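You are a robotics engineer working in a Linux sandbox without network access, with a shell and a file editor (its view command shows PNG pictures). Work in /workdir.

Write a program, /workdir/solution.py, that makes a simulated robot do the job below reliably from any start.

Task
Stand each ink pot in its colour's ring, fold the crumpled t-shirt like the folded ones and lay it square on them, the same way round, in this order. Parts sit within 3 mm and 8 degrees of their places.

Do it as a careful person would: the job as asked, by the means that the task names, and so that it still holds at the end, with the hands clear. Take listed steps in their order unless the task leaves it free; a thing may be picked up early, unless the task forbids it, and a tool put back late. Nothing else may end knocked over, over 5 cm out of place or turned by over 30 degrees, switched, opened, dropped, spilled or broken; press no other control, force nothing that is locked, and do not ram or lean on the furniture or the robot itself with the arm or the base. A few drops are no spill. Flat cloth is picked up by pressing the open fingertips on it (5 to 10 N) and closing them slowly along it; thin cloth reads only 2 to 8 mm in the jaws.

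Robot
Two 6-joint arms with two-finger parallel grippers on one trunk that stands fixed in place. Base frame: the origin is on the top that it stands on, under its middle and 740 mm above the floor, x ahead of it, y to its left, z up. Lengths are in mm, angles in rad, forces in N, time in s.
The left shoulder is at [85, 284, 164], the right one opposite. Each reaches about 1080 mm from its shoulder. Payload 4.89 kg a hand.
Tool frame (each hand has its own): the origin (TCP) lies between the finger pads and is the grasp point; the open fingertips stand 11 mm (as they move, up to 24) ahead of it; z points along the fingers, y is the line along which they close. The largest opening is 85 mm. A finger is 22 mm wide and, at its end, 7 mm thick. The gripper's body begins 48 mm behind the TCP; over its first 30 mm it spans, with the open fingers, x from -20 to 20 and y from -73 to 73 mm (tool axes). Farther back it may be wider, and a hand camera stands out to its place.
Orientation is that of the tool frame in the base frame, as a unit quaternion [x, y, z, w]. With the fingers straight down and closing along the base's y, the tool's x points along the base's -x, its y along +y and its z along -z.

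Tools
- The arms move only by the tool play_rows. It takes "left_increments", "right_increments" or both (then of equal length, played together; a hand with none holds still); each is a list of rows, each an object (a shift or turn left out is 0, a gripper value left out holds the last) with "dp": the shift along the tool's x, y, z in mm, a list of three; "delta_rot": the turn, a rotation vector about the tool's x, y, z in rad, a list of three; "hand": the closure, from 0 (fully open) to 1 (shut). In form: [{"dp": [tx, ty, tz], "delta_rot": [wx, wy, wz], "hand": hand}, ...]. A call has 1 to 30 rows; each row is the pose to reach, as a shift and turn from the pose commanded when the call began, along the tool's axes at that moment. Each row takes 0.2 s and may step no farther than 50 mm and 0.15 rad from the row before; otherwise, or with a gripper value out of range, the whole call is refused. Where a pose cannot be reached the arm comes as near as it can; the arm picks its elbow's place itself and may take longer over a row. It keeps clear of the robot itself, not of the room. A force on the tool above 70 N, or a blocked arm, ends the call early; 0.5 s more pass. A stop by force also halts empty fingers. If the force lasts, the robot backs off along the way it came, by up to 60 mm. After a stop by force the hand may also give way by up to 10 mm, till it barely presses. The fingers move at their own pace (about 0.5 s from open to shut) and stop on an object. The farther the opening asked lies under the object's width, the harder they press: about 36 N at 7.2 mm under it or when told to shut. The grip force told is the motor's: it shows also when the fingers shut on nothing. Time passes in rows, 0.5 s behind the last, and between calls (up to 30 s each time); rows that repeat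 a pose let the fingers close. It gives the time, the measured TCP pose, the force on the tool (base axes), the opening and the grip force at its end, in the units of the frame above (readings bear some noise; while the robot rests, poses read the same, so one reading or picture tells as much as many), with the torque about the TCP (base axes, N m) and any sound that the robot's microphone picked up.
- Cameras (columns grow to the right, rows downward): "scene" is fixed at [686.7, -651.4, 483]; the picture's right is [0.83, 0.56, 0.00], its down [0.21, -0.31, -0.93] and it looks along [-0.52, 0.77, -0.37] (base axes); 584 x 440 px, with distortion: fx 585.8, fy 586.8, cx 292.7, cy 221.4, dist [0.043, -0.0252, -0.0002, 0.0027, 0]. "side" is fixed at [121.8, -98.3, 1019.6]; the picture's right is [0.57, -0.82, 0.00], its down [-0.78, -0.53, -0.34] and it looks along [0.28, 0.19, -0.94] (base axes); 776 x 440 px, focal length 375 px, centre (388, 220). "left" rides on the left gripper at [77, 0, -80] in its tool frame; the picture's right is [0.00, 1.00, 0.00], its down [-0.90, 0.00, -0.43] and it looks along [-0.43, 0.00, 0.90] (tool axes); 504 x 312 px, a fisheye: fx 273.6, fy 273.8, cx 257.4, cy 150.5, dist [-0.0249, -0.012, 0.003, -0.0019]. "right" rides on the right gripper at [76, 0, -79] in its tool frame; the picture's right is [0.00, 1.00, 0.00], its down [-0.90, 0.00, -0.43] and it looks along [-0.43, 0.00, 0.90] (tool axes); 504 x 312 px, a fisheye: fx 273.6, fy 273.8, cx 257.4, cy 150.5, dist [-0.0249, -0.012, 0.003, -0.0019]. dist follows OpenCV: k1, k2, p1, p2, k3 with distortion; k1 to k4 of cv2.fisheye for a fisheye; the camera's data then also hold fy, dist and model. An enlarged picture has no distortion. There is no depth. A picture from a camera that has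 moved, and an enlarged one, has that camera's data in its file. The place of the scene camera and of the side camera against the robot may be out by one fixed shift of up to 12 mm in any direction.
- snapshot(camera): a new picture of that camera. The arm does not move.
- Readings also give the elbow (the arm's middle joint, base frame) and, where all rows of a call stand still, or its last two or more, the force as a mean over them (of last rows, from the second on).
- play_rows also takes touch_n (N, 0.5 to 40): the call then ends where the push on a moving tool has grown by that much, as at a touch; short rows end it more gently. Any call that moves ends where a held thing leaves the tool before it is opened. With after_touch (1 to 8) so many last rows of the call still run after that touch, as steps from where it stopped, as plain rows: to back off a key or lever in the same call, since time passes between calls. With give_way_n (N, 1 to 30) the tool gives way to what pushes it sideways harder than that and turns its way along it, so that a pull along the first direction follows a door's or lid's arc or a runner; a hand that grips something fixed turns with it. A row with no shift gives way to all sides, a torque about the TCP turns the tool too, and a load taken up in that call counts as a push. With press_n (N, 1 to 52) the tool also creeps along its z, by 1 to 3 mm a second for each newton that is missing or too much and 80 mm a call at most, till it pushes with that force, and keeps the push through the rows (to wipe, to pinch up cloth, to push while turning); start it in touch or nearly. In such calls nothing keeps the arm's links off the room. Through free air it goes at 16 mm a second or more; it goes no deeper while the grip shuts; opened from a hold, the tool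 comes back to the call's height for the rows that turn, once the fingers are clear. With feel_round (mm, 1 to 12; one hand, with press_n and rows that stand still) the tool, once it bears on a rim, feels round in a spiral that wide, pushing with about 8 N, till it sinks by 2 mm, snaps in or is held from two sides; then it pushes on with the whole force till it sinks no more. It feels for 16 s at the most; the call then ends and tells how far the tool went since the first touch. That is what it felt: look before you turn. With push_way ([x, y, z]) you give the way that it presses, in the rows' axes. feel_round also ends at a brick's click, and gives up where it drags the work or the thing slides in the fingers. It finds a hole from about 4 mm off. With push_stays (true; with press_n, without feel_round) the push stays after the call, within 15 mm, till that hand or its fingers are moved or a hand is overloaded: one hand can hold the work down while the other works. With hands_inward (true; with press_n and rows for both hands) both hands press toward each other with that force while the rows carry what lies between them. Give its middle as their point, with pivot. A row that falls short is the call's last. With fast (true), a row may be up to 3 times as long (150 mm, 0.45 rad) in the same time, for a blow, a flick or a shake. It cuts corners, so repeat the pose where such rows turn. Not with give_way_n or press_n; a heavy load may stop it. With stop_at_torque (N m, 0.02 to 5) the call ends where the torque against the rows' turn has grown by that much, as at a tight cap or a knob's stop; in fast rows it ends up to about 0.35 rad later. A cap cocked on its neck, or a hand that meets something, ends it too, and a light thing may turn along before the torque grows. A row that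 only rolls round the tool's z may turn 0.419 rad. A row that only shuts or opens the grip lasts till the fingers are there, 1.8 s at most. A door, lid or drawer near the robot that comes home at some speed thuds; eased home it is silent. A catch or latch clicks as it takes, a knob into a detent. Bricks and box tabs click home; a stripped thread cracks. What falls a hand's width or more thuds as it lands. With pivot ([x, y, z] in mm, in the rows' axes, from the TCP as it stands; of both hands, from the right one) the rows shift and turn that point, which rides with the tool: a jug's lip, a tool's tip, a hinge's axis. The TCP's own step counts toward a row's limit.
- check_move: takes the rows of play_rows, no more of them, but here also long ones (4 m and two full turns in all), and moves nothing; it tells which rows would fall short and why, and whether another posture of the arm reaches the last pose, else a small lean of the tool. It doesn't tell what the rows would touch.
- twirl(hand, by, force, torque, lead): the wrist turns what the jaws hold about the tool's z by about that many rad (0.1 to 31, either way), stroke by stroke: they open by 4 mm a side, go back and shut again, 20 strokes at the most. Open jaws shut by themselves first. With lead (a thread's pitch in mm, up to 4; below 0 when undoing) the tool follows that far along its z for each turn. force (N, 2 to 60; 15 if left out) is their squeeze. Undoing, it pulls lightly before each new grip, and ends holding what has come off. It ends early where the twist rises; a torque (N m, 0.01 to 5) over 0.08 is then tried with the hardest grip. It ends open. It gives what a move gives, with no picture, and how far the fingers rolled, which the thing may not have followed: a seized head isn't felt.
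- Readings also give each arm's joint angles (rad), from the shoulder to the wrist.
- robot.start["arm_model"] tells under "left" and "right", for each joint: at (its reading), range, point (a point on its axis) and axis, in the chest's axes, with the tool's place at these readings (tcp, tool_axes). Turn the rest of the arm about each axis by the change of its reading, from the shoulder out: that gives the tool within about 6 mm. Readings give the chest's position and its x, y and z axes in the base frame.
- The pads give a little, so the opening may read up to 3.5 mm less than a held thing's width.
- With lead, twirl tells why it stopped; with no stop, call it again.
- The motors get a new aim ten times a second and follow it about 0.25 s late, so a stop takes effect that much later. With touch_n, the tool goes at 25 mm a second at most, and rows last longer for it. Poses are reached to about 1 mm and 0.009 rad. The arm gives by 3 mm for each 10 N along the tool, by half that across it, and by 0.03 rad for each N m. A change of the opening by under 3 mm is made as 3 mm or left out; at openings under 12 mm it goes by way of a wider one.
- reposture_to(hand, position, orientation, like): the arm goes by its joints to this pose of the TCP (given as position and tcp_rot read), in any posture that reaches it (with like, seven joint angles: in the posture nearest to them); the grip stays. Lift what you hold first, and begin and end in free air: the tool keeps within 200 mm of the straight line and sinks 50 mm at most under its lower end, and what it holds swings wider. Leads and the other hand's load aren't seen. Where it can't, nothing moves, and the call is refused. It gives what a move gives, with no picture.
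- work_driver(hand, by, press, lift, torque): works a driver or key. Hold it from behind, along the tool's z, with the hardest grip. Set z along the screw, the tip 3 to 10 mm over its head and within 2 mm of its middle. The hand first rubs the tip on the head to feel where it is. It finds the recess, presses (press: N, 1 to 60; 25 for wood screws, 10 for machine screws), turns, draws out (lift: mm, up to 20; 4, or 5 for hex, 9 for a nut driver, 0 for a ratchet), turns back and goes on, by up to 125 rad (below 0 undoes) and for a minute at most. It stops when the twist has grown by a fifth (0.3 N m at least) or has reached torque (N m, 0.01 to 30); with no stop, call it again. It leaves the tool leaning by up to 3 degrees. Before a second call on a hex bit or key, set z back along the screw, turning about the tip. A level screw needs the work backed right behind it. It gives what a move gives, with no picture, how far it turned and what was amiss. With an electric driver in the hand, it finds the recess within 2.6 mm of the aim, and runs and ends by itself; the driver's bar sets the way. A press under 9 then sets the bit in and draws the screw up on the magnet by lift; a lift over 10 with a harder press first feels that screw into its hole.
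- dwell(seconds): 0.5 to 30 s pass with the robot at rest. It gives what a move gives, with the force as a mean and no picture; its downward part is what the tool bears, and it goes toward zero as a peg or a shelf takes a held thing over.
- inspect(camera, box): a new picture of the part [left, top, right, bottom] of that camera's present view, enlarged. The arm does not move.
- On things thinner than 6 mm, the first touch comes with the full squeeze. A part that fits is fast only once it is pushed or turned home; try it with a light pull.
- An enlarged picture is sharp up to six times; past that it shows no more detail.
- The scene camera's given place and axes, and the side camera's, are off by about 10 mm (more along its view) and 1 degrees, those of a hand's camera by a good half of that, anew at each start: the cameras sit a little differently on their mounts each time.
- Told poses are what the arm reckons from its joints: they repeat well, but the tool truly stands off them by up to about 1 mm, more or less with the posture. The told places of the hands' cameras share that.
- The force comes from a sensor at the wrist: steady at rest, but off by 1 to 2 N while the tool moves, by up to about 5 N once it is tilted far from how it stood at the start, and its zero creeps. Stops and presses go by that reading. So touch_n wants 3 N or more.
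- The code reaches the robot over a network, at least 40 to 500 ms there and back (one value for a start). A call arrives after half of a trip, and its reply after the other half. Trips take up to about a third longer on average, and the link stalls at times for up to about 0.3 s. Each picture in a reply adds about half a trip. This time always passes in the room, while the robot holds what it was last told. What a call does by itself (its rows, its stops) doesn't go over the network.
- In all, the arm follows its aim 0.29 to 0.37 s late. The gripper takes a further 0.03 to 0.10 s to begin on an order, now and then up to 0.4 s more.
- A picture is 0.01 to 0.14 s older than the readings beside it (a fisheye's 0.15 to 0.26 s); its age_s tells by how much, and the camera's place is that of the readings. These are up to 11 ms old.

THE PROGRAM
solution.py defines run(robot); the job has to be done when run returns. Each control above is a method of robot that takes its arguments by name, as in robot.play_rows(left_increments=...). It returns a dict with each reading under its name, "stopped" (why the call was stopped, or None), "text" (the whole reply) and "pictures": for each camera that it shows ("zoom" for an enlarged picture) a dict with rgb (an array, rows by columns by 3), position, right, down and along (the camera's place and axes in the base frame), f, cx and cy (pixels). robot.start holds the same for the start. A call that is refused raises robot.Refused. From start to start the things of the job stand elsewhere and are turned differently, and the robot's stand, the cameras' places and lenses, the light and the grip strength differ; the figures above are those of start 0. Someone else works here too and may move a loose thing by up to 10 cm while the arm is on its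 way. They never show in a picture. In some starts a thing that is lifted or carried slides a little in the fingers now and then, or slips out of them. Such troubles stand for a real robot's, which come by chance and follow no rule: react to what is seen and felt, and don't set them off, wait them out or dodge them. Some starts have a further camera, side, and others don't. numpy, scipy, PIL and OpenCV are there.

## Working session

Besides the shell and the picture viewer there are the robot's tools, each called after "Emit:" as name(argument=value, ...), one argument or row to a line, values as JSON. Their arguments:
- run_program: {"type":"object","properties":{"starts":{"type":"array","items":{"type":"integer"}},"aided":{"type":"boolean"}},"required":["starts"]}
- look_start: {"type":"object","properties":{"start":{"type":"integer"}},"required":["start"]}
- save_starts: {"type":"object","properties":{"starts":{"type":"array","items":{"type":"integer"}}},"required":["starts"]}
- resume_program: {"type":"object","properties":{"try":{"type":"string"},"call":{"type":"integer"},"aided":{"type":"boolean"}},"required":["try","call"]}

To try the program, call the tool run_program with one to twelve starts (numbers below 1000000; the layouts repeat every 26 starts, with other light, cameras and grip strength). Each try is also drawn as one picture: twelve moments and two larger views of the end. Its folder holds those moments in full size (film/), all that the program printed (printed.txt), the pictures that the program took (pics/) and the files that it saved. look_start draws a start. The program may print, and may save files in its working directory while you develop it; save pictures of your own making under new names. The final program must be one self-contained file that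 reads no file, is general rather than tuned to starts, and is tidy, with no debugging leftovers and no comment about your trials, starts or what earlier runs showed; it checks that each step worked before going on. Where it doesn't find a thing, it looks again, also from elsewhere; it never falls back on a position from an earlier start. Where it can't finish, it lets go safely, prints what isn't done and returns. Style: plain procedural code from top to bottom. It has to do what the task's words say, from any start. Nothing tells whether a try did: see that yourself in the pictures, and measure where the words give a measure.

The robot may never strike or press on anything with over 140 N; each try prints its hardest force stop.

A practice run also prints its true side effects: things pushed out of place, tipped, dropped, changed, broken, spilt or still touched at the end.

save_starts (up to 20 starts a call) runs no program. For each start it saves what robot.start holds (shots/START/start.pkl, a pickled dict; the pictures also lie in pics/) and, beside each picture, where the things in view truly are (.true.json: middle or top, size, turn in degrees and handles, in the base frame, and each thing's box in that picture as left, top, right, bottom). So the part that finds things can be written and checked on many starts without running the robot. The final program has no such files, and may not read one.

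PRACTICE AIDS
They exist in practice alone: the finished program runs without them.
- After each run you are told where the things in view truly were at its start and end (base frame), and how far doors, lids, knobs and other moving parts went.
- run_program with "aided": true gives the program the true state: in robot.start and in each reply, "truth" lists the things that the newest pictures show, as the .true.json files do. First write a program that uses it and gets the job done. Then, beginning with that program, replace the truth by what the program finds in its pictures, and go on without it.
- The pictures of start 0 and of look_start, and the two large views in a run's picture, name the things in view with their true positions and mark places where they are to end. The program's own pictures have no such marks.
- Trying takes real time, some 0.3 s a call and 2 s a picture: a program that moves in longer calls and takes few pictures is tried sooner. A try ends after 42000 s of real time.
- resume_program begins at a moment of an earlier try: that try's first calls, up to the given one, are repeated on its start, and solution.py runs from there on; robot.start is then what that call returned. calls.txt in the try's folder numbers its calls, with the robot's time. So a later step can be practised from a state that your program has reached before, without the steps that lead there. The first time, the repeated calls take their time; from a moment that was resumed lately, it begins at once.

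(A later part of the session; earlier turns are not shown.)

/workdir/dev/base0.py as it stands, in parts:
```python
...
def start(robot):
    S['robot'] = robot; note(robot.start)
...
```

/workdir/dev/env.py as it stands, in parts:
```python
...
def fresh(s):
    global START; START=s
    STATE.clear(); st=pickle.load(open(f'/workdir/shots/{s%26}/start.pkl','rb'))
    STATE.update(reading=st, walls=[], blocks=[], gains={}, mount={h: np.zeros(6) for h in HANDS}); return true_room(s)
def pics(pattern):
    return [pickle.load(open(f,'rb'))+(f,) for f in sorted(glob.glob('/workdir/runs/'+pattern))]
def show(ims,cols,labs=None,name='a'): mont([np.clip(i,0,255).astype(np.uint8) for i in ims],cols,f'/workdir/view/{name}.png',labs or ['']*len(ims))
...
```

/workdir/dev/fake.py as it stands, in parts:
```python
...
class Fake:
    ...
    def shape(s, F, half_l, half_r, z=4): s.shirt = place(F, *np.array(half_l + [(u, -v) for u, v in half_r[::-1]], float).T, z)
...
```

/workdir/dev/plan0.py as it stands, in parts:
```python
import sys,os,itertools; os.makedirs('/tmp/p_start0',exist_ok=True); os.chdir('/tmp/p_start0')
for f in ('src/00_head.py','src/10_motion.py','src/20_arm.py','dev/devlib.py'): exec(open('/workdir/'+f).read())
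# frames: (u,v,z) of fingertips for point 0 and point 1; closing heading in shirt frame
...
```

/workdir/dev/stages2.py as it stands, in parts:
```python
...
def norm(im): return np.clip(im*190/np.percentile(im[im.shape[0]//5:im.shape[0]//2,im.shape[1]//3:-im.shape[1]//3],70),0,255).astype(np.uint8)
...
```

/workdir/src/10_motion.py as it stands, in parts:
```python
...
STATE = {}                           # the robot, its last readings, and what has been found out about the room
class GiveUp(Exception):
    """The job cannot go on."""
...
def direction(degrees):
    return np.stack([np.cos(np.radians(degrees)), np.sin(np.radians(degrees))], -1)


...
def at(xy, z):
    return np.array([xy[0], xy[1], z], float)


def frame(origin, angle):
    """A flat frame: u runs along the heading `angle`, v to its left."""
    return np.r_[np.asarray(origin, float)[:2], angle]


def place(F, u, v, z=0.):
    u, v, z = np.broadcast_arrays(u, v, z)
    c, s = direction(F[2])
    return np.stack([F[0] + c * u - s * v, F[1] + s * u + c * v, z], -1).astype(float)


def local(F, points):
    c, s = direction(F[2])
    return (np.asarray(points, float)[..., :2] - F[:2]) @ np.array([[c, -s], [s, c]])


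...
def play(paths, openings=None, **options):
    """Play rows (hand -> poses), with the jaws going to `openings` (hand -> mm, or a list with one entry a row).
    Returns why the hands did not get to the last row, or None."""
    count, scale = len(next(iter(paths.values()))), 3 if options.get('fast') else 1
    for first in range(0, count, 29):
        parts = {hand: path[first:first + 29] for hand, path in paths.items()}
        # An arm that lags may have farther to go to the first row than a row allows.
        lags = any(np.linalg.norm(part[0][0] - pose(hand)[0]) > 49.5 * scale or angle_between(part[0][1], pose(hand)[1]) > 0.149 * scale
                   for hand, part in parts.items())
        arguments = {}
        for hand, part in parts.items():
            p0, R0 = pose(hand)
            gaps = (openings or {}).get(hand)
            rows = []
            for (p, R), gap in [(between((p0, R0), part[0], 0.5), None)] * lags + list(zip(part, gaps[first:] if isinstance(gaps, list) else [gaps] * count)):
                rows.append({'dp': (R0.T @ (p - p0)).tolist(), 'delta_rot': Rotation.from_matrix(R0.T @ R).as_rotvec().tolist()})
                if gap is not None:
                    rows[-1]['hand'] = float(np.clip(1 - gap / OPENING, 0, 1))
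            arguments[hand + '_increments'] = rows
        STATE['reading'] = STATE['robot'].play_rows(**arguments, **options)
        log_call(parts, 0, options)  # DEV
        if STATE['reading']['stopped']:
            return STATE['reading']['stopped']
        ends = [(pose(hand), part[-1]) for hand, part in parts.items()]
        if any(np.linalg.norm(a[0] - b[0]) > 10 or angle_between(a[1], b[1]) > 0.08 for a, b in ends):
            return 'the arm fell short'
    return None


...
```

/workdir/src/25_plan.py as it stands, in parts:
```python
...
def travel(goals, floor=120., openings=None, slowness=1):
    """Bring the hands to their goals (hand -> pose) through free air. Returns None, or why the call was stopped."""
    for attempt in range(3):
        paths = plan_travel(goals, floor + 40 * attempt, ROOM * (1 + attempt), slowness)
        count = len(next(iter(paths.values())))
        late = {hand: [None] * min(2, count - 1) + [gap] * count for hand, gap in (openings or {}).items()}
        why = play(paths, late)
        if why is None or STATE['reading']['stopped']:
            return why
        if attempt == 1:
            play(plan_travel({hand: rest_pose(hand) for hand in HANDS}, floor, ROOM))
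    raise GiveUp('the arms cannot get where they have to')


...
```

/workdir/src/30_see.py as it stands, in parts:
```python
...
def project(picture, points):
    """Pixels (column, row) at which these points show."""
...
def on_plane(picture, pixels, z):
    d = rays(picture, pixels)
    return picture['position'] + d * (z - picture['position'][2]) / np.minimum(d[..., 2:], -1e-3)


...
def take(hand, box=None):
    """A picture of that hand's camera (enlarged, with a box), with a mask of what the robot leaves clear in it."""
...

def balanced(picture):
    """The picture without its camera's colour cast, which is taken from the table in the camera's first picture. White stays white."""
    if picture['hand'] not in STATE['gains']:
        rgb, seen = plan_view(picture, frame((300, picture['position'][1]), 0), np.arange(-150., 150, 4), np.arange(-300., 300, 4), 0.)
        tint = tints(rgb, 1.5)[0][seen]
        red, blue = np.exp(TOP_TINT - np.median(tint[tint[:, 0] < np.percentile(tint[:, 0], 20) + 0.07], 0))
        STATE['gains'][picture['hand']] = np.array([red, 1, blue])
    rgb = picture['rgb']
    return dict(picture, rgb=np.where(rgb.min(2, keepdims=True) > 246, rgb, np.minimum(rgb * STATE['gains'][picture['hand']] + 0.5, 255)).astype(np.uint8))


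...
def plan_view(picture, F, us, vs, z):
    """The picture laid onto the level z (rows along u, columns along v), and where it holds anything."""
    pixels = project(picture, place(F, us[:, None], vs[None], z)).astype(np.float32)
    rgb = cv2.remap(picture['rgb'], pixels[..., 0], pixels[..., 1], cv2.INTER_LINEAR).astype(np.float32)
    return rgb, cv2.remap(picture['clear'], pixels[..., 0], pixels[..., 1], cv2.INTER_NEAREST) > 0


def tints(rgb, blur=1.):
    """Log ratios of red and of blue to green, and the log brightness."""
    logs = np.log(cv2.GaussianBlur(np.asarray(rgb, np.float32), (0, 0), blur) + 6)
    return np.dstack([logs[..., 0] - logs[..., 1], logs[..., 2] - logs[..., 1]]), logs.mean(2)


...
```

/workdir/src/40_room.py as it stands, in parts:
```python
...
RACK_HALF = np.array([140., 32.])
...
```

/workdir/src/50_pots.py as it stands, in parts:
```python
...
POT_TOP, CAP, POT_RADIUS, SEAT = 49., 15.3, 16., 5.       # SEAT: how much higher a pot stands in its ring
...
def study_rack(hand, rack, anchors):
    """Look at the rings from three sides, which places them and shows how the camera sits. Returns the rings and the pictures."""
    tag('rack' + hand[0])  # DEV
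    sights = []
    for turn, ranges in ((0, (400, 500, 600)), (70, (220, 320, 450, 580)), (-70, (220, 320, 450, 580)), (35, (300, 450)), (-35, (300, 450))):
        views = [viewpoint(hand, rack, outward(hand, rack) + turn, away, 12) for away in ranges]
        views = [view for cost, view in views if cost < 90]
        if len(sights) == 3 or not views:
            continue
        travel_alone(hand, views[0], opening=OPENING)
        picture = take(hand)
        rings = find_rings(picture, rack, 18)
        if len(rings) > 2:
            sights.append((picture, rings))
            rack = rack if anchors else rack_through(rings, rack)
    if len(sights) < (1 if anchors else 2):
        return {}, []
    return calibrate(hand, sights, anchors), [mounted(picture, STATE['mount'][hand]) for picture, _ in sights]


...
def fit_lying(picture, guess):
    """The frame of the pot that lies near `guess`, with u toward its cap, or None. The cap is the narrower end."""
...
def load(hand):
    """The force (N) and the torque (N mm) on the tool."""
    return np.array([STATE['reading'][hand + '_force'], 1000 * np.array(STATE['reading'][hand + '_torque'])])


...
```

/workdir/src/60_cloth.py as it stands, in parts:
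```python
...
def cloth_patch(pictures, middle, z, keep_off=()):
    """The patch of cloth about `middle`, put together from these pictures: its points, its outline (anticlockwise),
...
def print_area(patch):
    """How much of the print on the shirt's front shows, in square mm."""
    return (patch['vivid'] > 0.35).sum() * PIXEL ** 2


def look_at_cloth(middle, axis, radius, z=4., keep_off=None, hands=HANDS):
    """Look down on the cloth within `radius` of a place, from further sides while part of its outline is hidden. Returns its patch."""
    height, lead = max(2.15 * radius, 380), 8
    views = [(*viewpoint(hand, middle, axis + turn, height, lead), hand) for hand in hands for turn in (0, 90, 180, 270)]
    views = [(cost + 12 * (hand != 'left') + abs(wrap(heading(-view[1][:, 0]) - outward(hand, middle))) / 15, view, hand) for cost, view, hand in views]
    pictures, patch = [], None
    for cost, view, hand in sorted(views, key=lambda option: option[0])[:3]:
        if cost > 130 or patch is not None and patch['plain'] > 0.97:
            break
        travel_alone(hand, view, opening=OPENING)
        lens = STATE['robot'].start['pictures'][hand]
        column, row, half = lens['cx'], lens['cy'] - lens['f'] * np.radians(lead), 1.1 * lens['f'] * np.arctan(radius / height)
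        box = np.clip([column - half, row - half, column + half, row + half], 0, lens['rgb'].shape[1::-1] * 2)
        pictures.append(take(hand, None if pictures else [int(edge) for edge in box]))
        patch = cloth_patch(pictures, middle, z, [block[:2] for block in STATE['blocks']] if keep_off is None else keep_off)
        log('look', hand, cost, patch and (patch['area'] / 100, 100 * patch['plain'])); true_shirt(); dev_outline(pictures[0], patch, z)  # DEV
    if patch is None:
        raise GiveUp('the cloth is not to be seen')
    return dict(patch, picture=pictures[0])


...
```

```bash
cd /workdir; grep -nE "blocked|passed its limit|left the tool" runs/03[4-9]*/log.txt runs/040*/log.txt | cut -c1-260 | head -40
```

```text
runs/036_start55/log.txt:106:  #33 t=64.6 real=246 rows=15  l:[540, 420, 261] e=1 F=[-0.1, -0.2, 0.6]  w=85.3 r:[226, -218, 119] e=300 F=[-0.7, -0.1, 0.2]  w=0.0 stopped in row 6 (right hand): the held thing left the tool; the commanded pose  
runs/036_start55/log.txt:107:  TEXT time_s: 64.6 | left_position: [540.4, 420.3, 260.7] | left_tcp_rot: [0.001, 1.0, -0.003, 0.001] | left_force: [-0.1, -0.2, 0.6] | left_torque: [0.03, -0.03, 0.01] | left_width: 85.3 | left_finger_force: 0.1 | left_ ...  0.0,
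runs/036_start59/log.txt:89:  #24 t=57.6 real=213 rows=7  l:[476, 659, 260] e=1 F=[-0.5, -1.1, 0.4]  w=85.0 r:[484, -76, 120] e=147 F=[1.2, 0.2, -0.8]  w=0.0 stopped in row 4 (right hand): the held thing left the tool; the commanded pose  
runs/036_start59/log.txt:90:  TEXT time_s: 57.6 | left_position: [476.1, 659.1, 259.6] | left_tcp_rot: [-0.259, 0.966, -0.001, 0.001] | left_force: [-0.5, -1.1, 0.4] | left_torque: [0.15, -0.07, 0.0] | left_width: 85.0 | left_finger_force: 0.1 | lef ... 2.154,
runs/036_start83/log.txt:115:  #32 t=63.4 real=238 rows=7  l:[511, 584, 259] e=1 F=[0.0, 0.0, 0.4]  w=85.3 r:[435, -224, 136] e=1 F=[0.1, 0.5, -0.2]  w=0.0 stopped in row 7 (right hand): the held thing left the tool; the commanded pose  
runs/037_start112/log.txt:318:  #119 t=244.7 real=842 rows=10  l:[476, 660, 260] e=0 F=[0.5, 0.3, -0.7]  w=48.4 r:[474, -227, 119] e=111 F=[0.4, -0.3, 1.0]  w=0.0 stopped in row 6 (right hand): the held thing left the tool; the commanded pose  
runs/037_start112/log.txt:319:  TEXT time_s: 244.7 | left_position: [475.5, 660.0, 260.1] | left_tcp_rot: [-0.257, 0.966, 0.0, 0.002] | left_force: [0.5, 0.3, -0.7] | left_torque: [-0.06, 0.07, 0.01] | left_width: 48.4 | left_finger_force: 0.1 | left_ ... 2, 0
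runs/037_start113/log.txt:21:  #8 t=21.6 real=82 rows=21  l:[464, 760, 337] e=418 F=[-0.6, 0.3, -0.3]  w=85.2 r:[618, -171, 400] e=606 F=[0.8, 0.0, -0.2]  w=85.2 stopped in row 9 (left hand): the arm was blocked; the commanded pose is now the 
runs/037_start113/log.txt:22:  TEXT time_s: 21.6 | left_position: [463.8, 759.8, 337.0] | left_tcp_rot: [-0.366, 0.929, -0.051, -0.026] | left_force: [-0.6, 0.3, -0.3] | left_torque: [-0.02, -0.05, 0.01] | left_width: 85.2 | left_finger_force: 0.0 |  ... s z o
runs/037_start113/log.txt:40:  #14 t=40.3 real=152 rows=16  l:[337, 658, 459] e=63 F=[-0.7, 0.5, -0.1]  w=85.2 r:[428, -729, 261] e=1 F=[0.3, 0.5, -0.4]  w=85.2 stopped in row 16 (left hand): the arm was blocked (forearm on something outside 
runs/037_start113/log.txt:41:  TEXT time_s: 40.3 | left_position: [336.9, 657.8, 459.1] | left_tcp_rot: [-0.367, 0.919, -0.069, -0.125] | left_force: [-0.7, 0.5, -0.1] | left_torque: [-0.06, -0.06, 0.05] | left_width: 85.2 | left_finger_force: 0.0 |  ... ts al
runs/038_start148/log.txt:151:  #54 t=105.8 real=288 rows=14  l:[476, 660, 260] e=0 F=[-0.1, 0.4, -0.3]  w=85.3 r:[352, -118, 129] e=65 F=[0.1, -0.5, 0.1]  w=0.0 stopped in row 12 (right hand): the held thing left the tool; the commanded pose 
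runs/038_start148/log.txt:152:  TEXT time_s: 105.8 | left_position: [475.7, 660.1, 259.7] | left_tcp_rot: [-0.26, 0.966, 0.003, -0.001] | left_force: [-0.1, 0.4, -0.3] | left_torque: [-0.07, -0.02, 0.0] | left_width: 85.3 | left_finger_force: 0.1 | le ...  2.1
runs/038_start148/log.txt:194:  #74 t=135.9 real=364 rows=12  l:[475, 660, 260] e=1 F=[-0.7, 0.4, -0.6]  w=85.3 r:[423, -147, 132] e=29 F=[0.0, -0.4, 0.0]  w=0.0 stopped in row 11 (right hand): the held thing left the tool; the commanded pose 
runs/038_start148/log.txt:195:  TEXT time_s: 135.9 | left_position: [475.3, 660.4, 260.3] | left_tcp_rot: [-0.26, 0.966, 0.0, 0.002] | left_force: [-0.7, 0.4, -0.6] | left_torque: [-0.06, -0.08, -0.02] | left_width: 85.3 | left_finger_force: 0.0 | lef ...  1.5
runs/039_start175/log.txt:173:  #66 t=158.0 real=451 rows=22  l:[474, 661, 260] e=1 F=[0.6, 0.1, 0.1]  w=48.2 r:[312, -100, 122] e=232 F=[-0.8, 0.8, -1.4]  w=0.0 stopped in row 12 (right hand): the held thing left the tool; the commanded pose 
runs/039_start175/log.txt:174:  TEXT time_s: 158.0 | left_position: [474.5, 660.6, 259.6] | left_tcp_rot: [-0.259, 0.966, 0.001, -0.002] | left_force: [0.6, 0.1, 0.1] | left_torque: [-0.01, 0.08, 0.0] | left_width: 48.2 | left_finger_force: 0.0 | left ... .0, 
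runs/040_start182/log.txt:21:  #8 t=18.7 real=76 rows=11  l:[452, 795, 326] e=193 F=[0.7, 0.2, 0.5]  w=80.8 r:[659, -579, 378] e=300 F=[0.3, -0.3, -0.1]  w=85.1 stopped in row 7 (left hand): the force on the tool passed its limit at 94 N (th 
runs/040_start182/log.txt:22:  TEXT time_s: 18.7 | left_position: [452.5, 794.7, 326.5] | left_tcp_rot: [-0.426, 0.904, -0.004, 0.014] | left_force: [0.7, 0.2, 0.5] | left_torque: [-0.01, 0.09, 0.0] | left_width: 80.8 | left_finger_force: 4.4 | left_ ... l's z
runs/040_start237/log.txt:9:  #4 t=8.7 real=35 rows=9  l:[448, 586, 354] e=172 F=[-0.5, -0.5, 0.3]  w=85.3 r:[375, -264, 376] e=88 F=[-0.2, -0.7, -0.2]  w=85.3 stopped in row 8 (left hand): the arm was blocked (forearm on something outside) 
runs/040_start237/log.txt:10:  TEXT time_s: 8.7 | left_position: [448.2, 586.4, 354.0] | left_tcp_rot: [-0.203, 0.975, 0.017, -0.092] | left_force: [-0.5, -0.5, 0.3] | left_torque: [0.06, -0.08, -0.01] | left_width: 85.3 | left_finger_force: 0.0 | le ... ight 
runs/040_start237/log.txt:18:  #6 t=10.9 real=45 rows=10  l:[449, 588, 346] e=166 F=[-0.7, -0.3, 0.4]  w=85.3 r:[372, -263, 352] e=235 F=[-0.5, -0.7, -0.1]  w=85.3 stopped in row 3 (left hand): the arm was blocked (forearm on something outside) 
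runs/040_start237/log.txt:19:  TEXT time_s: 10.9 | left_position: [448.7, 587.8, 345.9] | left_tcp_rot: [-0.214, 0.973, 0.016, -0.084] | left_force: [-0.7, -0.3, 0.4] | left_torque: [0.05, -0.09, 0.0] | left_width: 85.3 | left_finger_force: 0.0 | lef ... ints 
runs/040_start237/log.txt:27:  #8 t=13.2 real=55 rows=9  l:[449, 588, 338] e=162 F=[-0.9, 0.2, 0.2]  w=85.3 r:[375, -275, 330] e=228 F=[0.2, -1.4, -0.2]  w=85.3 stopped in row 3 (left hand): the arm was blocked (forearm on something outside) 
runs/040_start237/log.txt:28:  TEXT time_s: 13.2 | left_position: [448.6, 588.5, 338.5] | left_tcp_rot: [-0.225, 0.971, 0.015, -0.076] | left_force: [-0.9, 0.2, 0.2] | left_torque: [-0.03, -0.11, 0.01] | left_width: 85.3 | left_finger_force: 0.1 | le ... ight 
runs/040_start237/log.txt:78:  #16 t=31.4 real=131 rows=27  l:[580, 564, 250] e=225 F=[-0.4, 0.2, 0.3]  w=85.3 r:[459, -240, 146] e=109 F=[-0.5, 0.2, 0.0]  w=47.9 stopped in row 25 (left hand): the arm was blocked (forearm on something outside 
runs/040_start237/log.txt:79:  TEXT time_s: 31.4 | left_position: [580.1, 564.0, 249.7] | left_tcp_rot: [-0.195, 0.981, -0.003, -0.015] | left_force: [-0.4, 0.2, 0.3] | left_torque: [-0.02, -0.03, 0.0] | left_width: 85.3 | left_finger_force: 0.1 | le ... nts a
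runs/040_start237/log.txt:91:  #22 t=40.8 real=174 rows=12  l:[570, 565, 250] e=217 F=[-0.3, 1.2, -0.3]  w=85.3 r:[408, -149, 69] e=217 F=[-0.4, -0.7, 0.0]  w=31.6 stopped in row 3 (left hand): the arm was blocked (forearm on something outside) 
runs/040_start237/log.txt:92:  TEXT time_s: 40.8 | left_position: [570.4, 565.4, 250.5] | left_tcp_rot: [-0.204, 0.979, -0.005, -0.015] | left_force: [-0.3, 1.2, -0.3] | left_torque: [-0.15, -0.02, 0.01] | left_width: 85.3 | left_finger_force: 0.0 |  ... ight 
runs/040_start237/log.txt:110:  #32 t=65.4 real=279 rows=19  l:[562, 567, 251] e=210 F=[-0.6, 0.2, -0.2]  w=85.3 r:[475, -182, 258] e=314 F=[0.0, -0.1, 0.0]  w=48.3 stopped in row 10 (left hand): the arm was blocked (forearm on something outside 
runs/040_start237/log.txt:111:  TEXT time_s: 65.4 | left_position: [561.8, 566.8, 251.0] | left_tcp_rot: [-0.214, 0.977, -0.005, -0.015] | left_force: [-0.6, 0.2, -0.2] | left_torque: [-0.03, -0.06, 0.0] | left_width: 85.3 | left_finger_force: 0.1 | l ... nts 
runs/040_start237/log.txt:116:  #35 t=69.0 real=292 rows=6  l:[554, 568, 251] e=204 F=[-0.4, 0.9, 0.1]  w=85.3 r:[466, -193, 140] e=219 F=[-0.7, -0.3, 0.1]  w=85.3 stopped in row 3 (left hand): the arm was blocked (forearm on something outside) 
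runs/040_start237/log.txt:117:  TEXT time_s: 69.0 | left_position: [553.5, 568.0, 251.0] | left_tcp_rot: [-0.221, 0.975, -0.006, -0.015] | left_force: [-0.4, 0.9, 0.1] | left_torque: [-0.12, -0.05, 0.0] | left_width: 85.3 | left_finger_force: 0.0 | le ... ints
runs/040_start237/log.txt:124:  #37 t=70.4 real=299 rows=5  l:[546, 581, 252] e=189 F=[-0.5, -0.1, 0.2]  w=85.3 r:[459, -186, 155] e=189 F=[0.1, -0.1, 0.1]  w=85.3 stopped in row 3 (left hand): the arm was blocked (forearm on something outside) 
runs/040_start237/log.txt:125:  TEXT time_s: 70.4 | left_position: [546.4, 581.3, 252.0] | left_tcp_rot: [-0.227, 0.974, -0.006, -0.014] | left_force: [-0.5, -0.1, 0.2] | left_torque: [0.02, -0.07, 0.0] | left_width: 85.3 | left_finger_force: 0.1 | le ... ow a
runs/040_start237/log.txt:136:  #39 t=71.9 real=307 rows=9  l:[545, 581, 252] e=189 F=[-0.4, -0.4, 0.5]  w=85.3 r:[462, -201, 160] e=353 F=[-0.2, 0.3, -0.1]  w=85.3 stopped in row 2 (left hand): the arm was blocked (forearm on something outside) 
runs/040_start237/log.txt:137:  TEXT time_s: 71.9 | left_position: [545.3, 581.3, 251.9] | left_tcp_rot: [-0.226, 0.974, -0.006, -0.015] | left_force: [-0.4, -0.4, 0.5] | left_torque: [0.07, -0.06, -0.01] | left_width: 85.3 | left_finger_force: 0.1 |  ... low 
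runs/040_start237/log.txt:144:  #41 t=73.2 real=314 rows=7  l:[544, 582, 252] e=187 F=[-0.4, -0.1, 0.1]  w=85.3 r:[452, -190, 164] e=269 F=[0.1, -0.2, -0.2]  w=85.3 stopped in row 2 (left hand): the arm was blocked (forearm on something outside) 
runs/040_start237/log.txt:145:  TEXT time_s: 73.2 | left_position: [543.9, 581.7, 252.2] | left_tcp_rot: [-0.224, 0.974, -0.006, -0.015] | left_force: [-0.4, -0.1, 0.1] | left_torque: [0.04, -0.04, 0.0] | left_width: 85.3 | left_finger_force: 0.1 | le ... rn a
runs/040_start237/log.txt:150:  #43 t=75.3 real=323 rows=5  l:[543, 570, 252] e=197 F=[-0.1, 0.1, -0.2]  w=85.3 r:[457, -192, 168] e=164 F=[0.0, -0.1, 0.1]  w=85.3 stopped in row 2 (left hand): the arm was blocked (forearm on something outside) 
```

```bash
cd /workdir; export OMP_NUM_THREADS=1; python3 - <<'E'
import re
def sub(f, a, b):
    s = open(f).read(); assert s.count(a) == 1, (f, a, s.count(a)); open(f, 'w').write(s.replace(a, b))
sub('src/10_motion.py', "np.linalg.norm(a[0] - b[0]) > 10 or", "np.linalg.norm(a[0] - b[0]) > 16 or")
sub('src/25_plan.py', """        why = play(paths, late)
        if why is None or STATE['reading']['stopped']:
""", """        why = play(paths, late)
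        if why and ('blocked' in why or 'limit' in why):
            raise GiveUp('an arm has met something on its way')
        if why is None or STATE['reading']['stopped']:
""")
sub('src/25_plan.py', "Returns None, or why the call was stopped.", "Returns None, or why they stopped, as when a held thing is lost.")
sub('src/40_room.py', "+ 0.28:  ", "+ 0.3:   ")
sub('src/50_pots.py', """    picture = take(hand)
    column, row = project(picture, at(near, POT_RADIUS))
    F = fit_lying(take(hand, [int(column - 80), int(row - 70), int(column + 80), int(row + 70)]), near)
""", """    F = fit_lying(take(hand, box_about(hand, project(take(hand), at(near, POT_RADIUS)), 75)), near)
""")
sub('src/60_cloth.py', """        column, row, half = lens['cx'], lens['cy'] - lens['f'] * np.radians(lead), 1.1 * lens['f'] * np.arctan(radius / height)
        box = np.clip([column - half, row - half, column + half, row + half], 0, lens['rgb'].shape[1::-1] * 2)
        pictures.append(take(hand, None if pictures else [int(edge) for edge in box]))
""", """        box = box_about(hand, (lens['cx'], lens['cy'] - lens['f'] * np.radians(lead)), 1.1 * lens['f'] * np.arctan(radius / height))
        pictures.append(take(hand, None if pictures else box))
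""")
sub('src/30_see.py', """def balanced(picture):""", """def box_about(hand, pixel, half):
    \"\"\"A square about a pixel of that hand's camera, cut to the picture.\"\"\"
    size = STATE['robot'].start['pictures'][hand]['rgb'].shape[1::-1]
    middle = np.clip(pixel, 0, size)
    return [int(edge) for edge in np.clip([*(middle - half), *(middle + half)], 0, size * 2)]


def balanced(picture):""")
E
cat dev/t_pots.py; cat dev/t_cast.py; cat dev/env.py; cat dev/t_survey.py
```

```text
import os; os.environ['QUIET']='1'
exec(open('/workdir/dev/env.py').read())
NAMES=dict(black=np.zeros(2),teal=direction(179.),green=direction(-125.),orange=direction(-62.),red=direction(-10.))
from collections import Counter
C=Counter(); errs=[]
for run in sorted(sum([glob.glob('/workdir/runs/'+a+'_start*') for a in sys.argv[1:]],[])):
    s=int(run.split('start')[-1]); T=fresh(s); U,V=direction(T[2]),direction(T[2]+90)
    STATE['edges']=[(U,U@place(T,570,0)[:2])]+STATE['walls'][1:]
    STATE['rack']=frame(place(T,377,-175),T[2]); n=0
    for p,r,truth,f in pics(os.path.basename(run)+'/my/*.pkl'):
        kind=f[:-4].split('_')[-1]
        if 'clear' not in p or kind not in ('pot','search','rackl','rackr','survey','check'): continue
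        n+=1
        if n>45: break
        pots={k:np.array(truth[k+' ink pot']['centre']) for k in NAMES if k+' ink pot' in truth}
        if kind=='check':
            for i,k in enumerate(NAMES):
                ring=ring_places(STATE['rack'])[i]
                if k not in pots: continue
                inn=distance(pots[k],ring)<12
                got=stands_in_ring(p,NAMES[k],pots[k][:2] if inn else ring); C['check',inn,bool(got)]+=1
                if inn!=got: print('CHECK',f[14:],k,inn,got)
            continue
        if kind=='pot':
            p['clear']=finger_mask(p,r[p['hand']+'_width']); k=min(pots,key=lambda k:distance(pots[k],p['tool'][0])); todo=[k]; near,reach=p['tool'][0][:2],130
        else: todo=list(pots); near,reach=STATE['rack'][:2],400
        for k in todo:
            if on_rack(pots[k]): continue
            got=find_pot(p,NAMES[k],near,reach)
            px=project(p,at(pots[k],49)).astype(int); vis=all(0<=px[i]<p['rgb'].shape[1-i] for i in (0,1)) and p['clear'][px[1],px[0]]>0
            res='none' if got is None else 'ok' if distance(got,pots[k])<(3 if kind=='pot' else 8 if kind=='search' else 25) else 'WRONG'
            C[kind[:4],bool(vis),res]+=1
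            if kind=='pot' and res=='ok': errs.append(distance(got,pots[k]))
            if res=='WRONG' or res=='none' and kind=='pot': print(f[14:],k,res,got,pots[k][:2],vis)
print(sorted(C.items(),key=str)); print(np.percentile(errs,[50,90,100])*10)
import os; os.environ['QUIET']='1'
exec(open('/workdir/dev/env.py').read())
rows=[]
for run in sorted(glob.glob('/workdir/runs/0[34][0-9]_start*')):
    fs=sorted(glob.glob(run+'/my/00[12]_survey.pkl'))
    if len(fs)<2: continue
    s=int(run.split('start')[-1]); T=fresh(s); t=local(T,MAP)
    for f in fs:
        p=pickle.load(open(f,'rb'))[0]
        rgb,seen=plan_view(p,BASE,MAP_X,MAP_Y,5.); tint,light=tints(rgb,0.8); seen=ndimage.binary_erosion(seen,iterations=3)&(np.linalg.norm(MAP-p['position'][:2],axis=2)<900)
        reg=dict(table=(t[...,0]>150)&(t[...,0]<555)&((abs(t[...,1]-440)<40)|(abs(t[...,1]+300)<60)|(abs(t[...,1]-770)<30)),
                 pile=(abs(t[...,0]-320)<40)&(abs(t[...,1]-615)<70), floor=(abs(t[...,0]-670)<60)&(t[...,1]<560), wall=(abs(t[...,1]-920)<60)&(abs(t[...,0]-300)<250))
        r=dict(s=s,hand=p['hand'],f=f)
        for k,m in reg.items():
            m=m&seen; r[k]=np.r_[np.median(tint[m],0),np.median(light[m])] if m.sum()>80 else np.full(3,np.nan)
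            if k in('floor','wall'): r[k+'t']=np.median(abs(light-cv2.GaussianBlur(light,(0,0),3))[m]) if m.sum()>80 else np.nan
        rows.append(r)
pickle.dump(rows,open('/tmp/cast.pkl','wb'))
np.set_printoptions(precision=2)
pc=lambda a: np.nanpercentile(a,[0,5,50,95,100],axis=0).T
for k in ('table','pile','floor','wall'):
    A=np.array([r[k] for r in rows]); print(k,np.isfinite(A[:,0]).sum()); print(pc(A))
    if k!='table':
        D=A-np.array([r['table'] for r in rows]); print(' rel'); print(pc(np.c_[D,D[:,0]-D[:,1],D[:,:2].mean(1)]))
for k in ('floort','wallt'): print(k,100*pc(np.array([r[k] for r in rows])))
for r in rows:
    if r['s'] in (182,237): print(r['s'],r['hand'],*[r[k] for k in ('table','pile','floor','wall')])
"exec this: loads src + devlib into the caller's globals, logs to stdout"
import os,sys,glob,pickle
os.makedirs('/tmp/e_start0',exist_ok=True); os.chdir('/tmp/e_start0')
for f in sorted(glob.glob('/workdir/src/[0-9]*.py'))+['/workdir/dev/devlib.py']: exec(compile(open(f).read(),f,'exec'))
sys.path.insert(0,'/workdir/dev'); from mont import mont
def log(*a):
    if not os.environ.get('QUIET'): print(*[fmt(x) for x in a])
def fresh(s):
    global START; START=s
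    STATE.clear(); st=pickle.load(open(f'/workdir/shots/{s%26}/start.pkl','rb'))
    STATE.update(reading=st, walls=[], blocks=[], gains={}, mount={h: np.zeros(6) for h in HANDS}); return true_room(s)
def pics(pattern):
    return [pickle.load(open(f,'rb'))+(f,) for f in sorted(glob.glob('/workdir/runs/'+pattern))]
def show(ims,cols,labs=None,name='a'): mont([np.clip(i,0,255).astype(np.uint8) for i in ims],cols,f'/workdir/view/{name}.png',labs or ['']*len(ims))
np.set_printoptions(precision=1,suppress=True,linewidth=170)
import os; os.environ['QUIET']='1'
exec(open('/workdir/dev/env.py').read())
rows={r['f']:r for r in pickle.load(open('/tmp/cast.pkl','rb'))}
errs=[]
for run in sorted(glob.glob('/workdir/runs/0[34][0-9]_start*')+glob.glob('/workdir/runs/029_start*')):
    fs=sorted(glob.glob(run+'/my/00[12]_survey.pkl'))
    if len(fs)<2: continue
    s=int(run.split('start')[-1]); T=fresh(s); STATE['walls']=STATE['walls'][:1]
    P=[balanced(pickle.load(open(f,'rb'))[0]) for f in fs]
    for f,p in zip(fs,P):
        if f in rows: errs.append(rows[f]['table'][:2]+np.log(STATE['gains'][p['hand']][[0,2]])-TOP_TINT)
    rack,g=read_overview(P)
    bare,seen,warmth=overview(P)
    rel=[np.median(warmth[seen&(abs(MAP@n-d-90)<60)])-np.median(warmth[bare]) for n,d in STATE['edges']]
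    E=[(int(round(wrap(heading(n)-T[2]))),int(d-n@T[:2]),'W' if any(n is w[0] for w in STATE['walls']) else 'f',round(r,2)) for (n,d),r in zip(STATE['edges'],rel)]
    print(run[-12:],s%26,'rack',None if rack is None else int(distance(rack,place(T,377,-175))),[(local(T,m).astype(int).tolist(),bool(w)) for m,w in g],fmt(E) if 0 else [(a,b,c,float(d)) for a,b,c,d in E])
np.set_printoptions(precision=3); print(np.nanpercentile(errs,[0,5,50,95,100],axis=0).T)
```

```bash
cd /workdir; export OMP_NUM_THREADS=1; cat > dev/t_bal.py <<'E'
import os; os.environ['QUIET']='1'
exec(open('/workdir/dev/env.py').read())
from collections import Counter
C=Counter()
for run in sorted(sum([glob.glob('/workdir/runs/'+a+'_start*') for a in sys.argv[1:]],[])):
    s=int(run.split('start')[-1]); T=fresh(s); U,V=direction(T[2]),direction(T[2]+90)
    STATE['edges']=[(U,U@place(T,570,0)[:2])]+STATE['walls'][1:]
    rack=STATE['rack']=frame(place(T,377,-175),T[2]); pile=frame(place(T,362,615),T[2]); out=[]
    for p,r,truth,f in pics(os.path.basename(run)+'/my/*.pkl'):
        kind=f[:-4].split('_')[-1]; b=balanced(p)
        if kind in ('heap','swung','flat','side','half','pile','packet') and p['position'][2]>300:
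            mid=on_plane(p,[p['cx'],p['cy']],0)[:2]; ko=[] if kind=='pile' else [(rack,RACK_HALF),(pile,np.array([115,95.]))]
            A,B=[cloth_patch([q],mid,38 if kind=='pile' else 6,ko) for q in (p,b)]
            if A is None or B is None: out.append(f'{kind}:None'); continue
            d=max(spatial.cKDTree(A['outline']).query(B['outline'])[0].max(),spatial.cKDTree(B['outline']).query(A['outline'])[0].max())
            if d>6 or abs(print_area(A)-print_area(B))>200: out.append(f"{f[-14:-4]}:{d:.0f}/{(B['area']-A['area'])/100:.0f}/pr{print_area(A):.0f}>{print_area(B):.0f}")
            C[d>6]+=1
    print(run[-12:],{h[0]:np.round(100*g[[0,2]]).astype(int).tolist() for h,g in STATE['gains'].items()},out,flush=True)
print(C)
E
time python3 dev/t_bal.py 039 040
```

```text
039_start156 {'l': [105, 100], 'r': [98, 99]} ['y/033_pile:2/-0/pr502>727']
039_start159 {'l': [108, 92], 'r': [105, 93]} ['y/025_pile:2/0/pr608>994', 'y/036_pile:2/0/pr896>1312']
039_start160 {'l': [96, 101], 'r': [103, 97]} ['y/028_pile:2/-1/pr821>605', 'y/039_pile:2/0/pr1055>850']
039_start161 {'l': [106, 100], 'r': [97, 102]} ['y/025_pile:2/-1/pr677>979', 'y/036_pile:2/0/pr1022>1364']
039_start162 {'l': [98, 106], 'r': [102, 100]} ['y/026_pile:2/0/pr1508>1260', 'y/037_pile:2/0/pr2052>1768']
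039_start163 {'l': [96, 99], 'r': [95, 101]} ['y/040_pile:2/0/pr1253>1044']
039_start169 {'l': [100, 96], 'r': [96, 100]} []
039_start173 {'l': [101, 93], 'r': [99, 94]} []
039_start174 {'l': [92, 109], 'r': [89, 108]} ['y/026_pile:2/-1/pr1244>693', '/030_swung:2/-4/pr860>459', 'y/037_pile:2/0/pr1670>934']
039_start175 {'l': [97, 106], 'r': [97, 104]} ['y/029_pile:2/0/pr1462>1120', 'y/040_pile:2/-0/pr1908>1512']
039_start179 {'l': [97, 103], 'r': [96, 102]} []
039_start180 {'l': [95, 104], 'r': [94, 101]} ['y/025_pile:2/-0/pr992>684', 'y/037_pile:2/-0/pr1100>812']
040_start182 {'l': [143, 88], 'r': [92, 105]} ['pile:None', 'pile:None', 'pile:None', 'pile:None', 'pile:None', 'pile:None']
040_start185 {'l': [98, 104], 'r': [97, 103]} []
040_start186 {'l': [105, 101], 'r': [99, 101]} ['y/026_pile:2/-1/pr675>889', 'y/037_pile:2/0/pr821>1028']
040_start187 {'l': [101, 93], 'r': [102, 93]} ['y/033_flat:60/-82/pr0>0']
040_start206 {'l': [99, 102], 'r': [97, 101]} ['/029_swung:9/-2/pr423>367']
040_start207 {'l': [99, 102], 'r': [100, 100]} []
040_start211 {'l': [103, 111], 'r': [97, 119]} []
040_start213 {'l': [104, 92], 'r': [100, 96]} ['y/025_pile:2/-0/pr486>763', 'y/036_pile:2/-0/pr628>911']
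040_start232 {'l': [108, 91], 'r': [106, 91]} ['y/027_pile:2/-0/pr644>1118', 'y/038_pile:2/0/pr713>1197']
040_start237 {'l': [103, 93], 'r': [118, 84]} []
040_start239 {'l': [107, 106], 'r': [97, 107]} ['y/027_pile:2/-0/pr756>1008', 'y/038_pile:2/-0/pr1046>1343']
040_start258 {'l': [102, 96], 'r': [102, 94]} []
Counter({np.False_: 177, np.True_: 2})
real	0m51.295s
user	0m48.070s
sys	0m3.088s
```

```bash
cd /workdir; export OMP_NUM_THREADS=1; cat > /tmp/v.py <<'E'
import os; os.environ['QUIET']='1'
exec(open('/workdir/dev/env.py').read())
ims=[];labs=[]
for s,names in ((182,['001','002']),(237,['002']),(187,['001','033'])):
    T=fresh(s); U=direction(T[2]); STATE['edges']=[(U,U@place(T,570,0)[:2])]+STATE['walls'][1:]
    for n in names:
        p,r,t,f=pics(f'040_start{s}/my/{n}_*.pkl')[0]; b=balanced(p)
        if s==187 and n=='001': continue
        for q in (p,b):
            im=q['rgb'].copy()
            if n=='033':
                A=cloth_patch([q],on_plane(p,[p['cx'],p['cy']],0)[:2],6,[(frame(place(T,377,-175),T[2]),RACK_HALF),(frame(place(T,362,615),T[2]),np.array([115,95.]))])
                for x,y in project(p,np.c_[A['outline'],np.full(len(A['outline']),6)]): cv2.circle(im,(int(x),int(y)),1,(255,0,255))
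            ims.append(cv2.resize(im,(450,int(450*im.shape[0]/im.shape[1])))[:,:,::-1] if 0 else cv2.resize(im,(450,int(450*im.shape[0]/im.shape[1])))); labs.append(f'{s} {n}')
show(ims,2,labs)
E
python3 /tmp/v.py; ls runs/040_start182/my
```

```text
001_survey.pkl
001_survey.png
002_survey.pkl
002_survey.png
003_survey.pkl
003_survey.png
004_survey.pkl
004_survey.png
005_survey.pkl
005_survey.png
006_rackr.pkl
006_rackr.png
007_rackr.pkl
007_rackr.png
008_rackr.pkl
008_rackr.png
009_rackl.pkl
009_rackl.png
010_rackl.pkl
010_rackl.png
011_rackl.pkl
011_rackl.png
012_pot.pkl
012_pot.png
013_pot.pkl
013_pot.png
014_ring.pkl
014_ring.png
015_pot.pkl
015_pot.png
016_pot.pkl
016_pot.png
017_pot.pkl
017_pot.png
018_pot.pkl
018_pot.png
019_ring.pkl
019_ring.png
020_pot.pkl
020_pot.png
021_pot.pkl
021_pot.png
022_ring.pkl
022_ring.png
023_pot.pkl
023_pot.png
024_pot.pkl
024_pot.png
025_ring.pkl
025_ring.png
026_pot.pkl
026_pot.png
027_pot.pkl
027_pot.png
028_ring.pkl
028_ring.png
029_check.pkl
029_check.png
030_pile.pkl
030_pile.png
031_pile.pkl
031_pile.png
032_pile.pkl
032_pile.png
032_pile_o.jpg
033_pile.pkl
033_pile.png
033_pile_o.jpg
034_pile.pkl
034_pile.png
034_pile_o.jpg
035_pile.pkl
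035_pile.png
035_pile_o.jpg
036_pile.pkl
036_pile.png
036_pile_o.jpg
```

View /workdir/view/a.png

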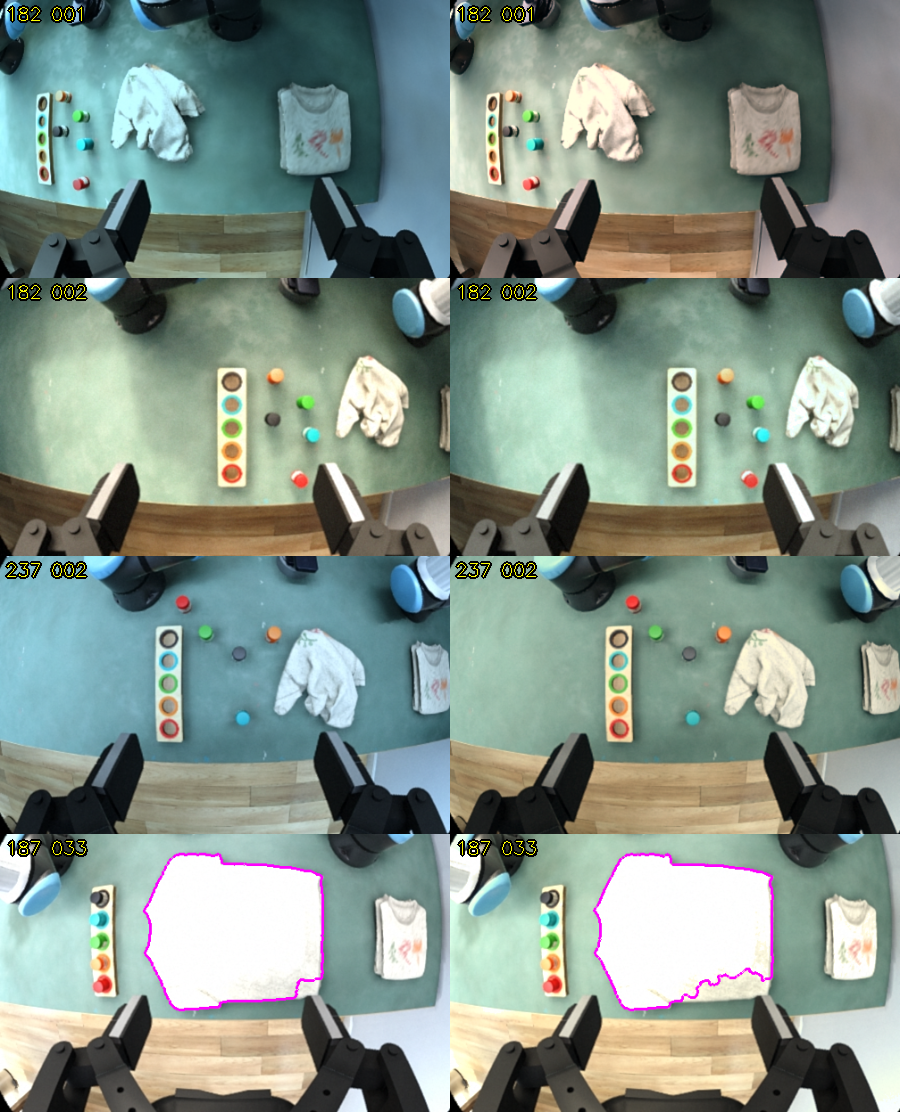

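```bash
cd /workdir; export OMP_NUM_THREADS=1; cat > /tmp/w.py <<'E'
import os; os.environ['QUIET']='1'
exec(open('/workdir/dev/env.py').read())
rows=pickle.load(open('/tmp/cast.pkl','rb')); out=[]
for r in rows:
    T=fresh(r['s']); p=pickle.load(open(r['f'],'rb'))[0]
    us,vs=np.arange(-150.,150,4),np.arange(-300.,300,4); F=frame((300,p['position'][1]),0)
    rgb,seen=plan_view(p,F,us,vs,0.); tint,light=tints(rgb,1.5); t=local(T,place(F,us[:,None],vs[None]))
    heap=seen&(np.linalg.norm(t-[307,216],axis=2)<50)&(rgb.max(2)<245)
    out.append(dict(r,tint=tint[seen],light=light[seen],mx=rgb.max(2)[seen],heap=np.median(tint[heap],0) if heap.sum()>40 else np.full(2,np.nan)))
pickle.dump(out,open('/tmp/cast2.pkl','wb'))
E
python3 /tmp/w.py; cat > /tmp/w2.py <<'E'
import pickle,numpy as np
R=pickle.load(open('/tmp/cast2.pkl','rb')); np.set_printoptions(precision=2,suppress=True,linewidth=170)
def e0(r): t=r['tint']; return np.median(t[t[:,0]<np.percentile(t[:,0],20)+.07],0)
def e1(r): return np.median(r['tint'],0)
def e2(r):
    t,l=r['tint'],r['light']; m=(l>np.percentile(l,40))&(l<np.percentile(l,70)); return np.median(t[m],0)
def e3(r):
    t,l=r['tint'],r['light']; m=(l>np.percentile(l,85))&(r['mx']<245); return np.median(t[m],0) if m.sum()>30 else e1(r)+[.2,.05]
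def e4(r): return np.mean(r['tint'],0)
def e5(r):
    t,l=r['tint'],r['light']; w=np.exp(l)**2*(r['mx']<245); return w@t/w.sum()
def e6(r):
    t,l=r['tint'],r['light']; m=(l>np.percentile(l,55))&(l<np.percentile(l,75)); return np.median(t[m],0)
for e in (e0,e1,e2,e6,e3,e4,e5):
    E=np.array([e(r) for r in R]); print(e.__name__,'nominal',np.median(E,0))
    for k in ('table','pile','heap'):
        D=np.array([r[k][:2] for r in R])-E+np.median(E,0); print('   ',k,np.nanpercentile(D[:,0],[0,3,50,97,100]),np.nanpercentile(D[:,1],[0,3,50,97,100]))
r=[r for r in R if r['s']==182][0]; print(r['table'],r['pile'],r['heap'],[e(r) for e in (e0,e1,e2,e6,e3,e4,e5)])
E
python3 /tmp/w2.py
```

```text
e0 nominal [-0.19 -0.11]
    table [-0.26 -0.24 -0.19 -0.11 -0.02] [-0.17 -0.13 -0.11 -0.09 -0.08]
    pile [-0.04 -0.03  0.03  0.11  0.13] [-0.14 -0.14 -0.09 -0.05 -0.04]
    heap [-0.16 -0.1   0.05  0.13  0.14] [-0.18 -0.13 -0.09 -0.05 -0.04]
e1 nominal [-0.15 -0.11]
    table [-0.33 -0.28 -0.19 -0.14  0.  ] [-0.17 -0.13 -0.11 -0.09 -0.08]
    pile [-0.09 -0.07  0.04  0.1   0.16] [-0.14 -0.13 -0.1  -0.05 -0.03]
    heap [-0.14 -0.12  0.03  0.12  0.16] [-0.18 -0.13 -0.1  -0.06 -0.05]
e2 nominal [-0.15 -0.11]
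    table [-0.41 -0.37 -0.19 -0.13  0.01] [-0.17 -0.13 -0.11 -0.08 -0.08]
    pile [-0.15 -0.14  0.03  0.11  0.17] [-0.14 -0.14 -0.09 -0.05 -0.03]
    heap [-0.2  -0.14  0.01  0.13  0.17] [-0.16 -0.12 -0.09 -0.06 -0.04]
e6 nominal [-0.13 -0.11]
    table [-0.4  -0.39 -0.18 -0.11  0.02] [-0.16 -0.13 -0.11 -0.07 -0.06]
    pile [-0.13 -0.13  0.03  0.13  0.18] [-0.14 -0.14 -0.1  -0.04 -0.02]
    heap [-0.24 -0.21 -0.11  0.13  0.18] [-0.19 -0.13 -0.1  -0.06 -0.04]
e3 nominal [-0.01 -0.1 ]
    table [-0.3  -0.29 -0.21 -0.03  0.02] [-0.17 -0.14 -0.11 -0.04  0.02]
    pile [-0.08 -0.05  0.    0.2   0.24] [-0.16 -0.14 -0.1  -0.02  0.01]
    heap [-0.2  -0.16 -0.01  0.16  0.18] [-0.17 -0.15 -0.1  -0.07 -0.06]
e4 nominal [-0.12 -0.12]
    table [-0.27 -0.25 -0.21 -0.12 -0.01] [-0.18 -0.14 -0.11 -0.06 -0.04]
    pile [-0.03 -0.02  0.02  0.1   0.15] [-0.13 -0.12 -0.1  -0.05 -0.03]
    heap [-0.14 -0.11  0.    0.1   0.15] [-0.18 -0.14 -0.1  -0.05 -0.04]
e5 nominal [-0.1  -0.12]
    table [-0.32 -0.3  -0.2  -0.12 -0.05] [-0.16 -0.14 -0.11 -0.07 -0.05]
    pile [-0.07 -0.05  0.02  0.1   0.12] [-0.14 -0.13 -0.1  -0.04 -0.03]
    heap [-0.12 -0.09 -0.02  0.07  0.11] [-0.17 -0.13 -0.1  -0.07 -0.05]
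[-0.47  0.02  4.78] [-0.26  0.04  4.98] [-0.25  0.03] [array([-0.54,  0.01], dtype=float32), array([-0.41,  0.02], dtype=float32), array([-0.3 ,  0.01], dtype=float32), array([-0.26,  0.03], dtype=float32), array([-0.25,  0.03], dtype=float32), array([-0.39,  0.02], dtype=float32), array([-0.34,  0.02], dtype=float32)]
```

View /workdir/view/a.png

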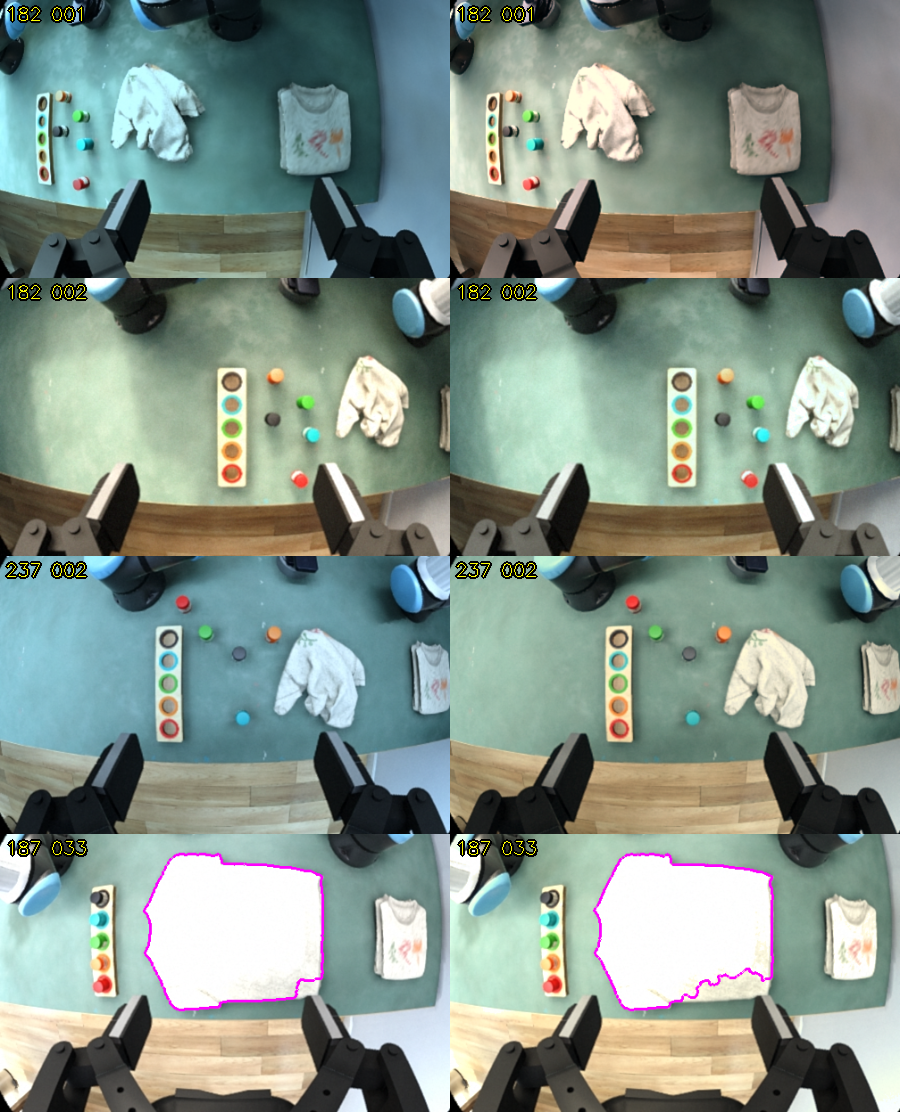

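```bash
cd /workdir; export OMP_NUM_THREADS=1; sed -i "s|    for n in names:|    [balanced(x[0]) for x in pics(f'040_start{s}/my/00[12]_*.pkl')]\n    for n in names:|" /tmp/v.py; python3 /tmp/v.py
```

```text
(no output)
```

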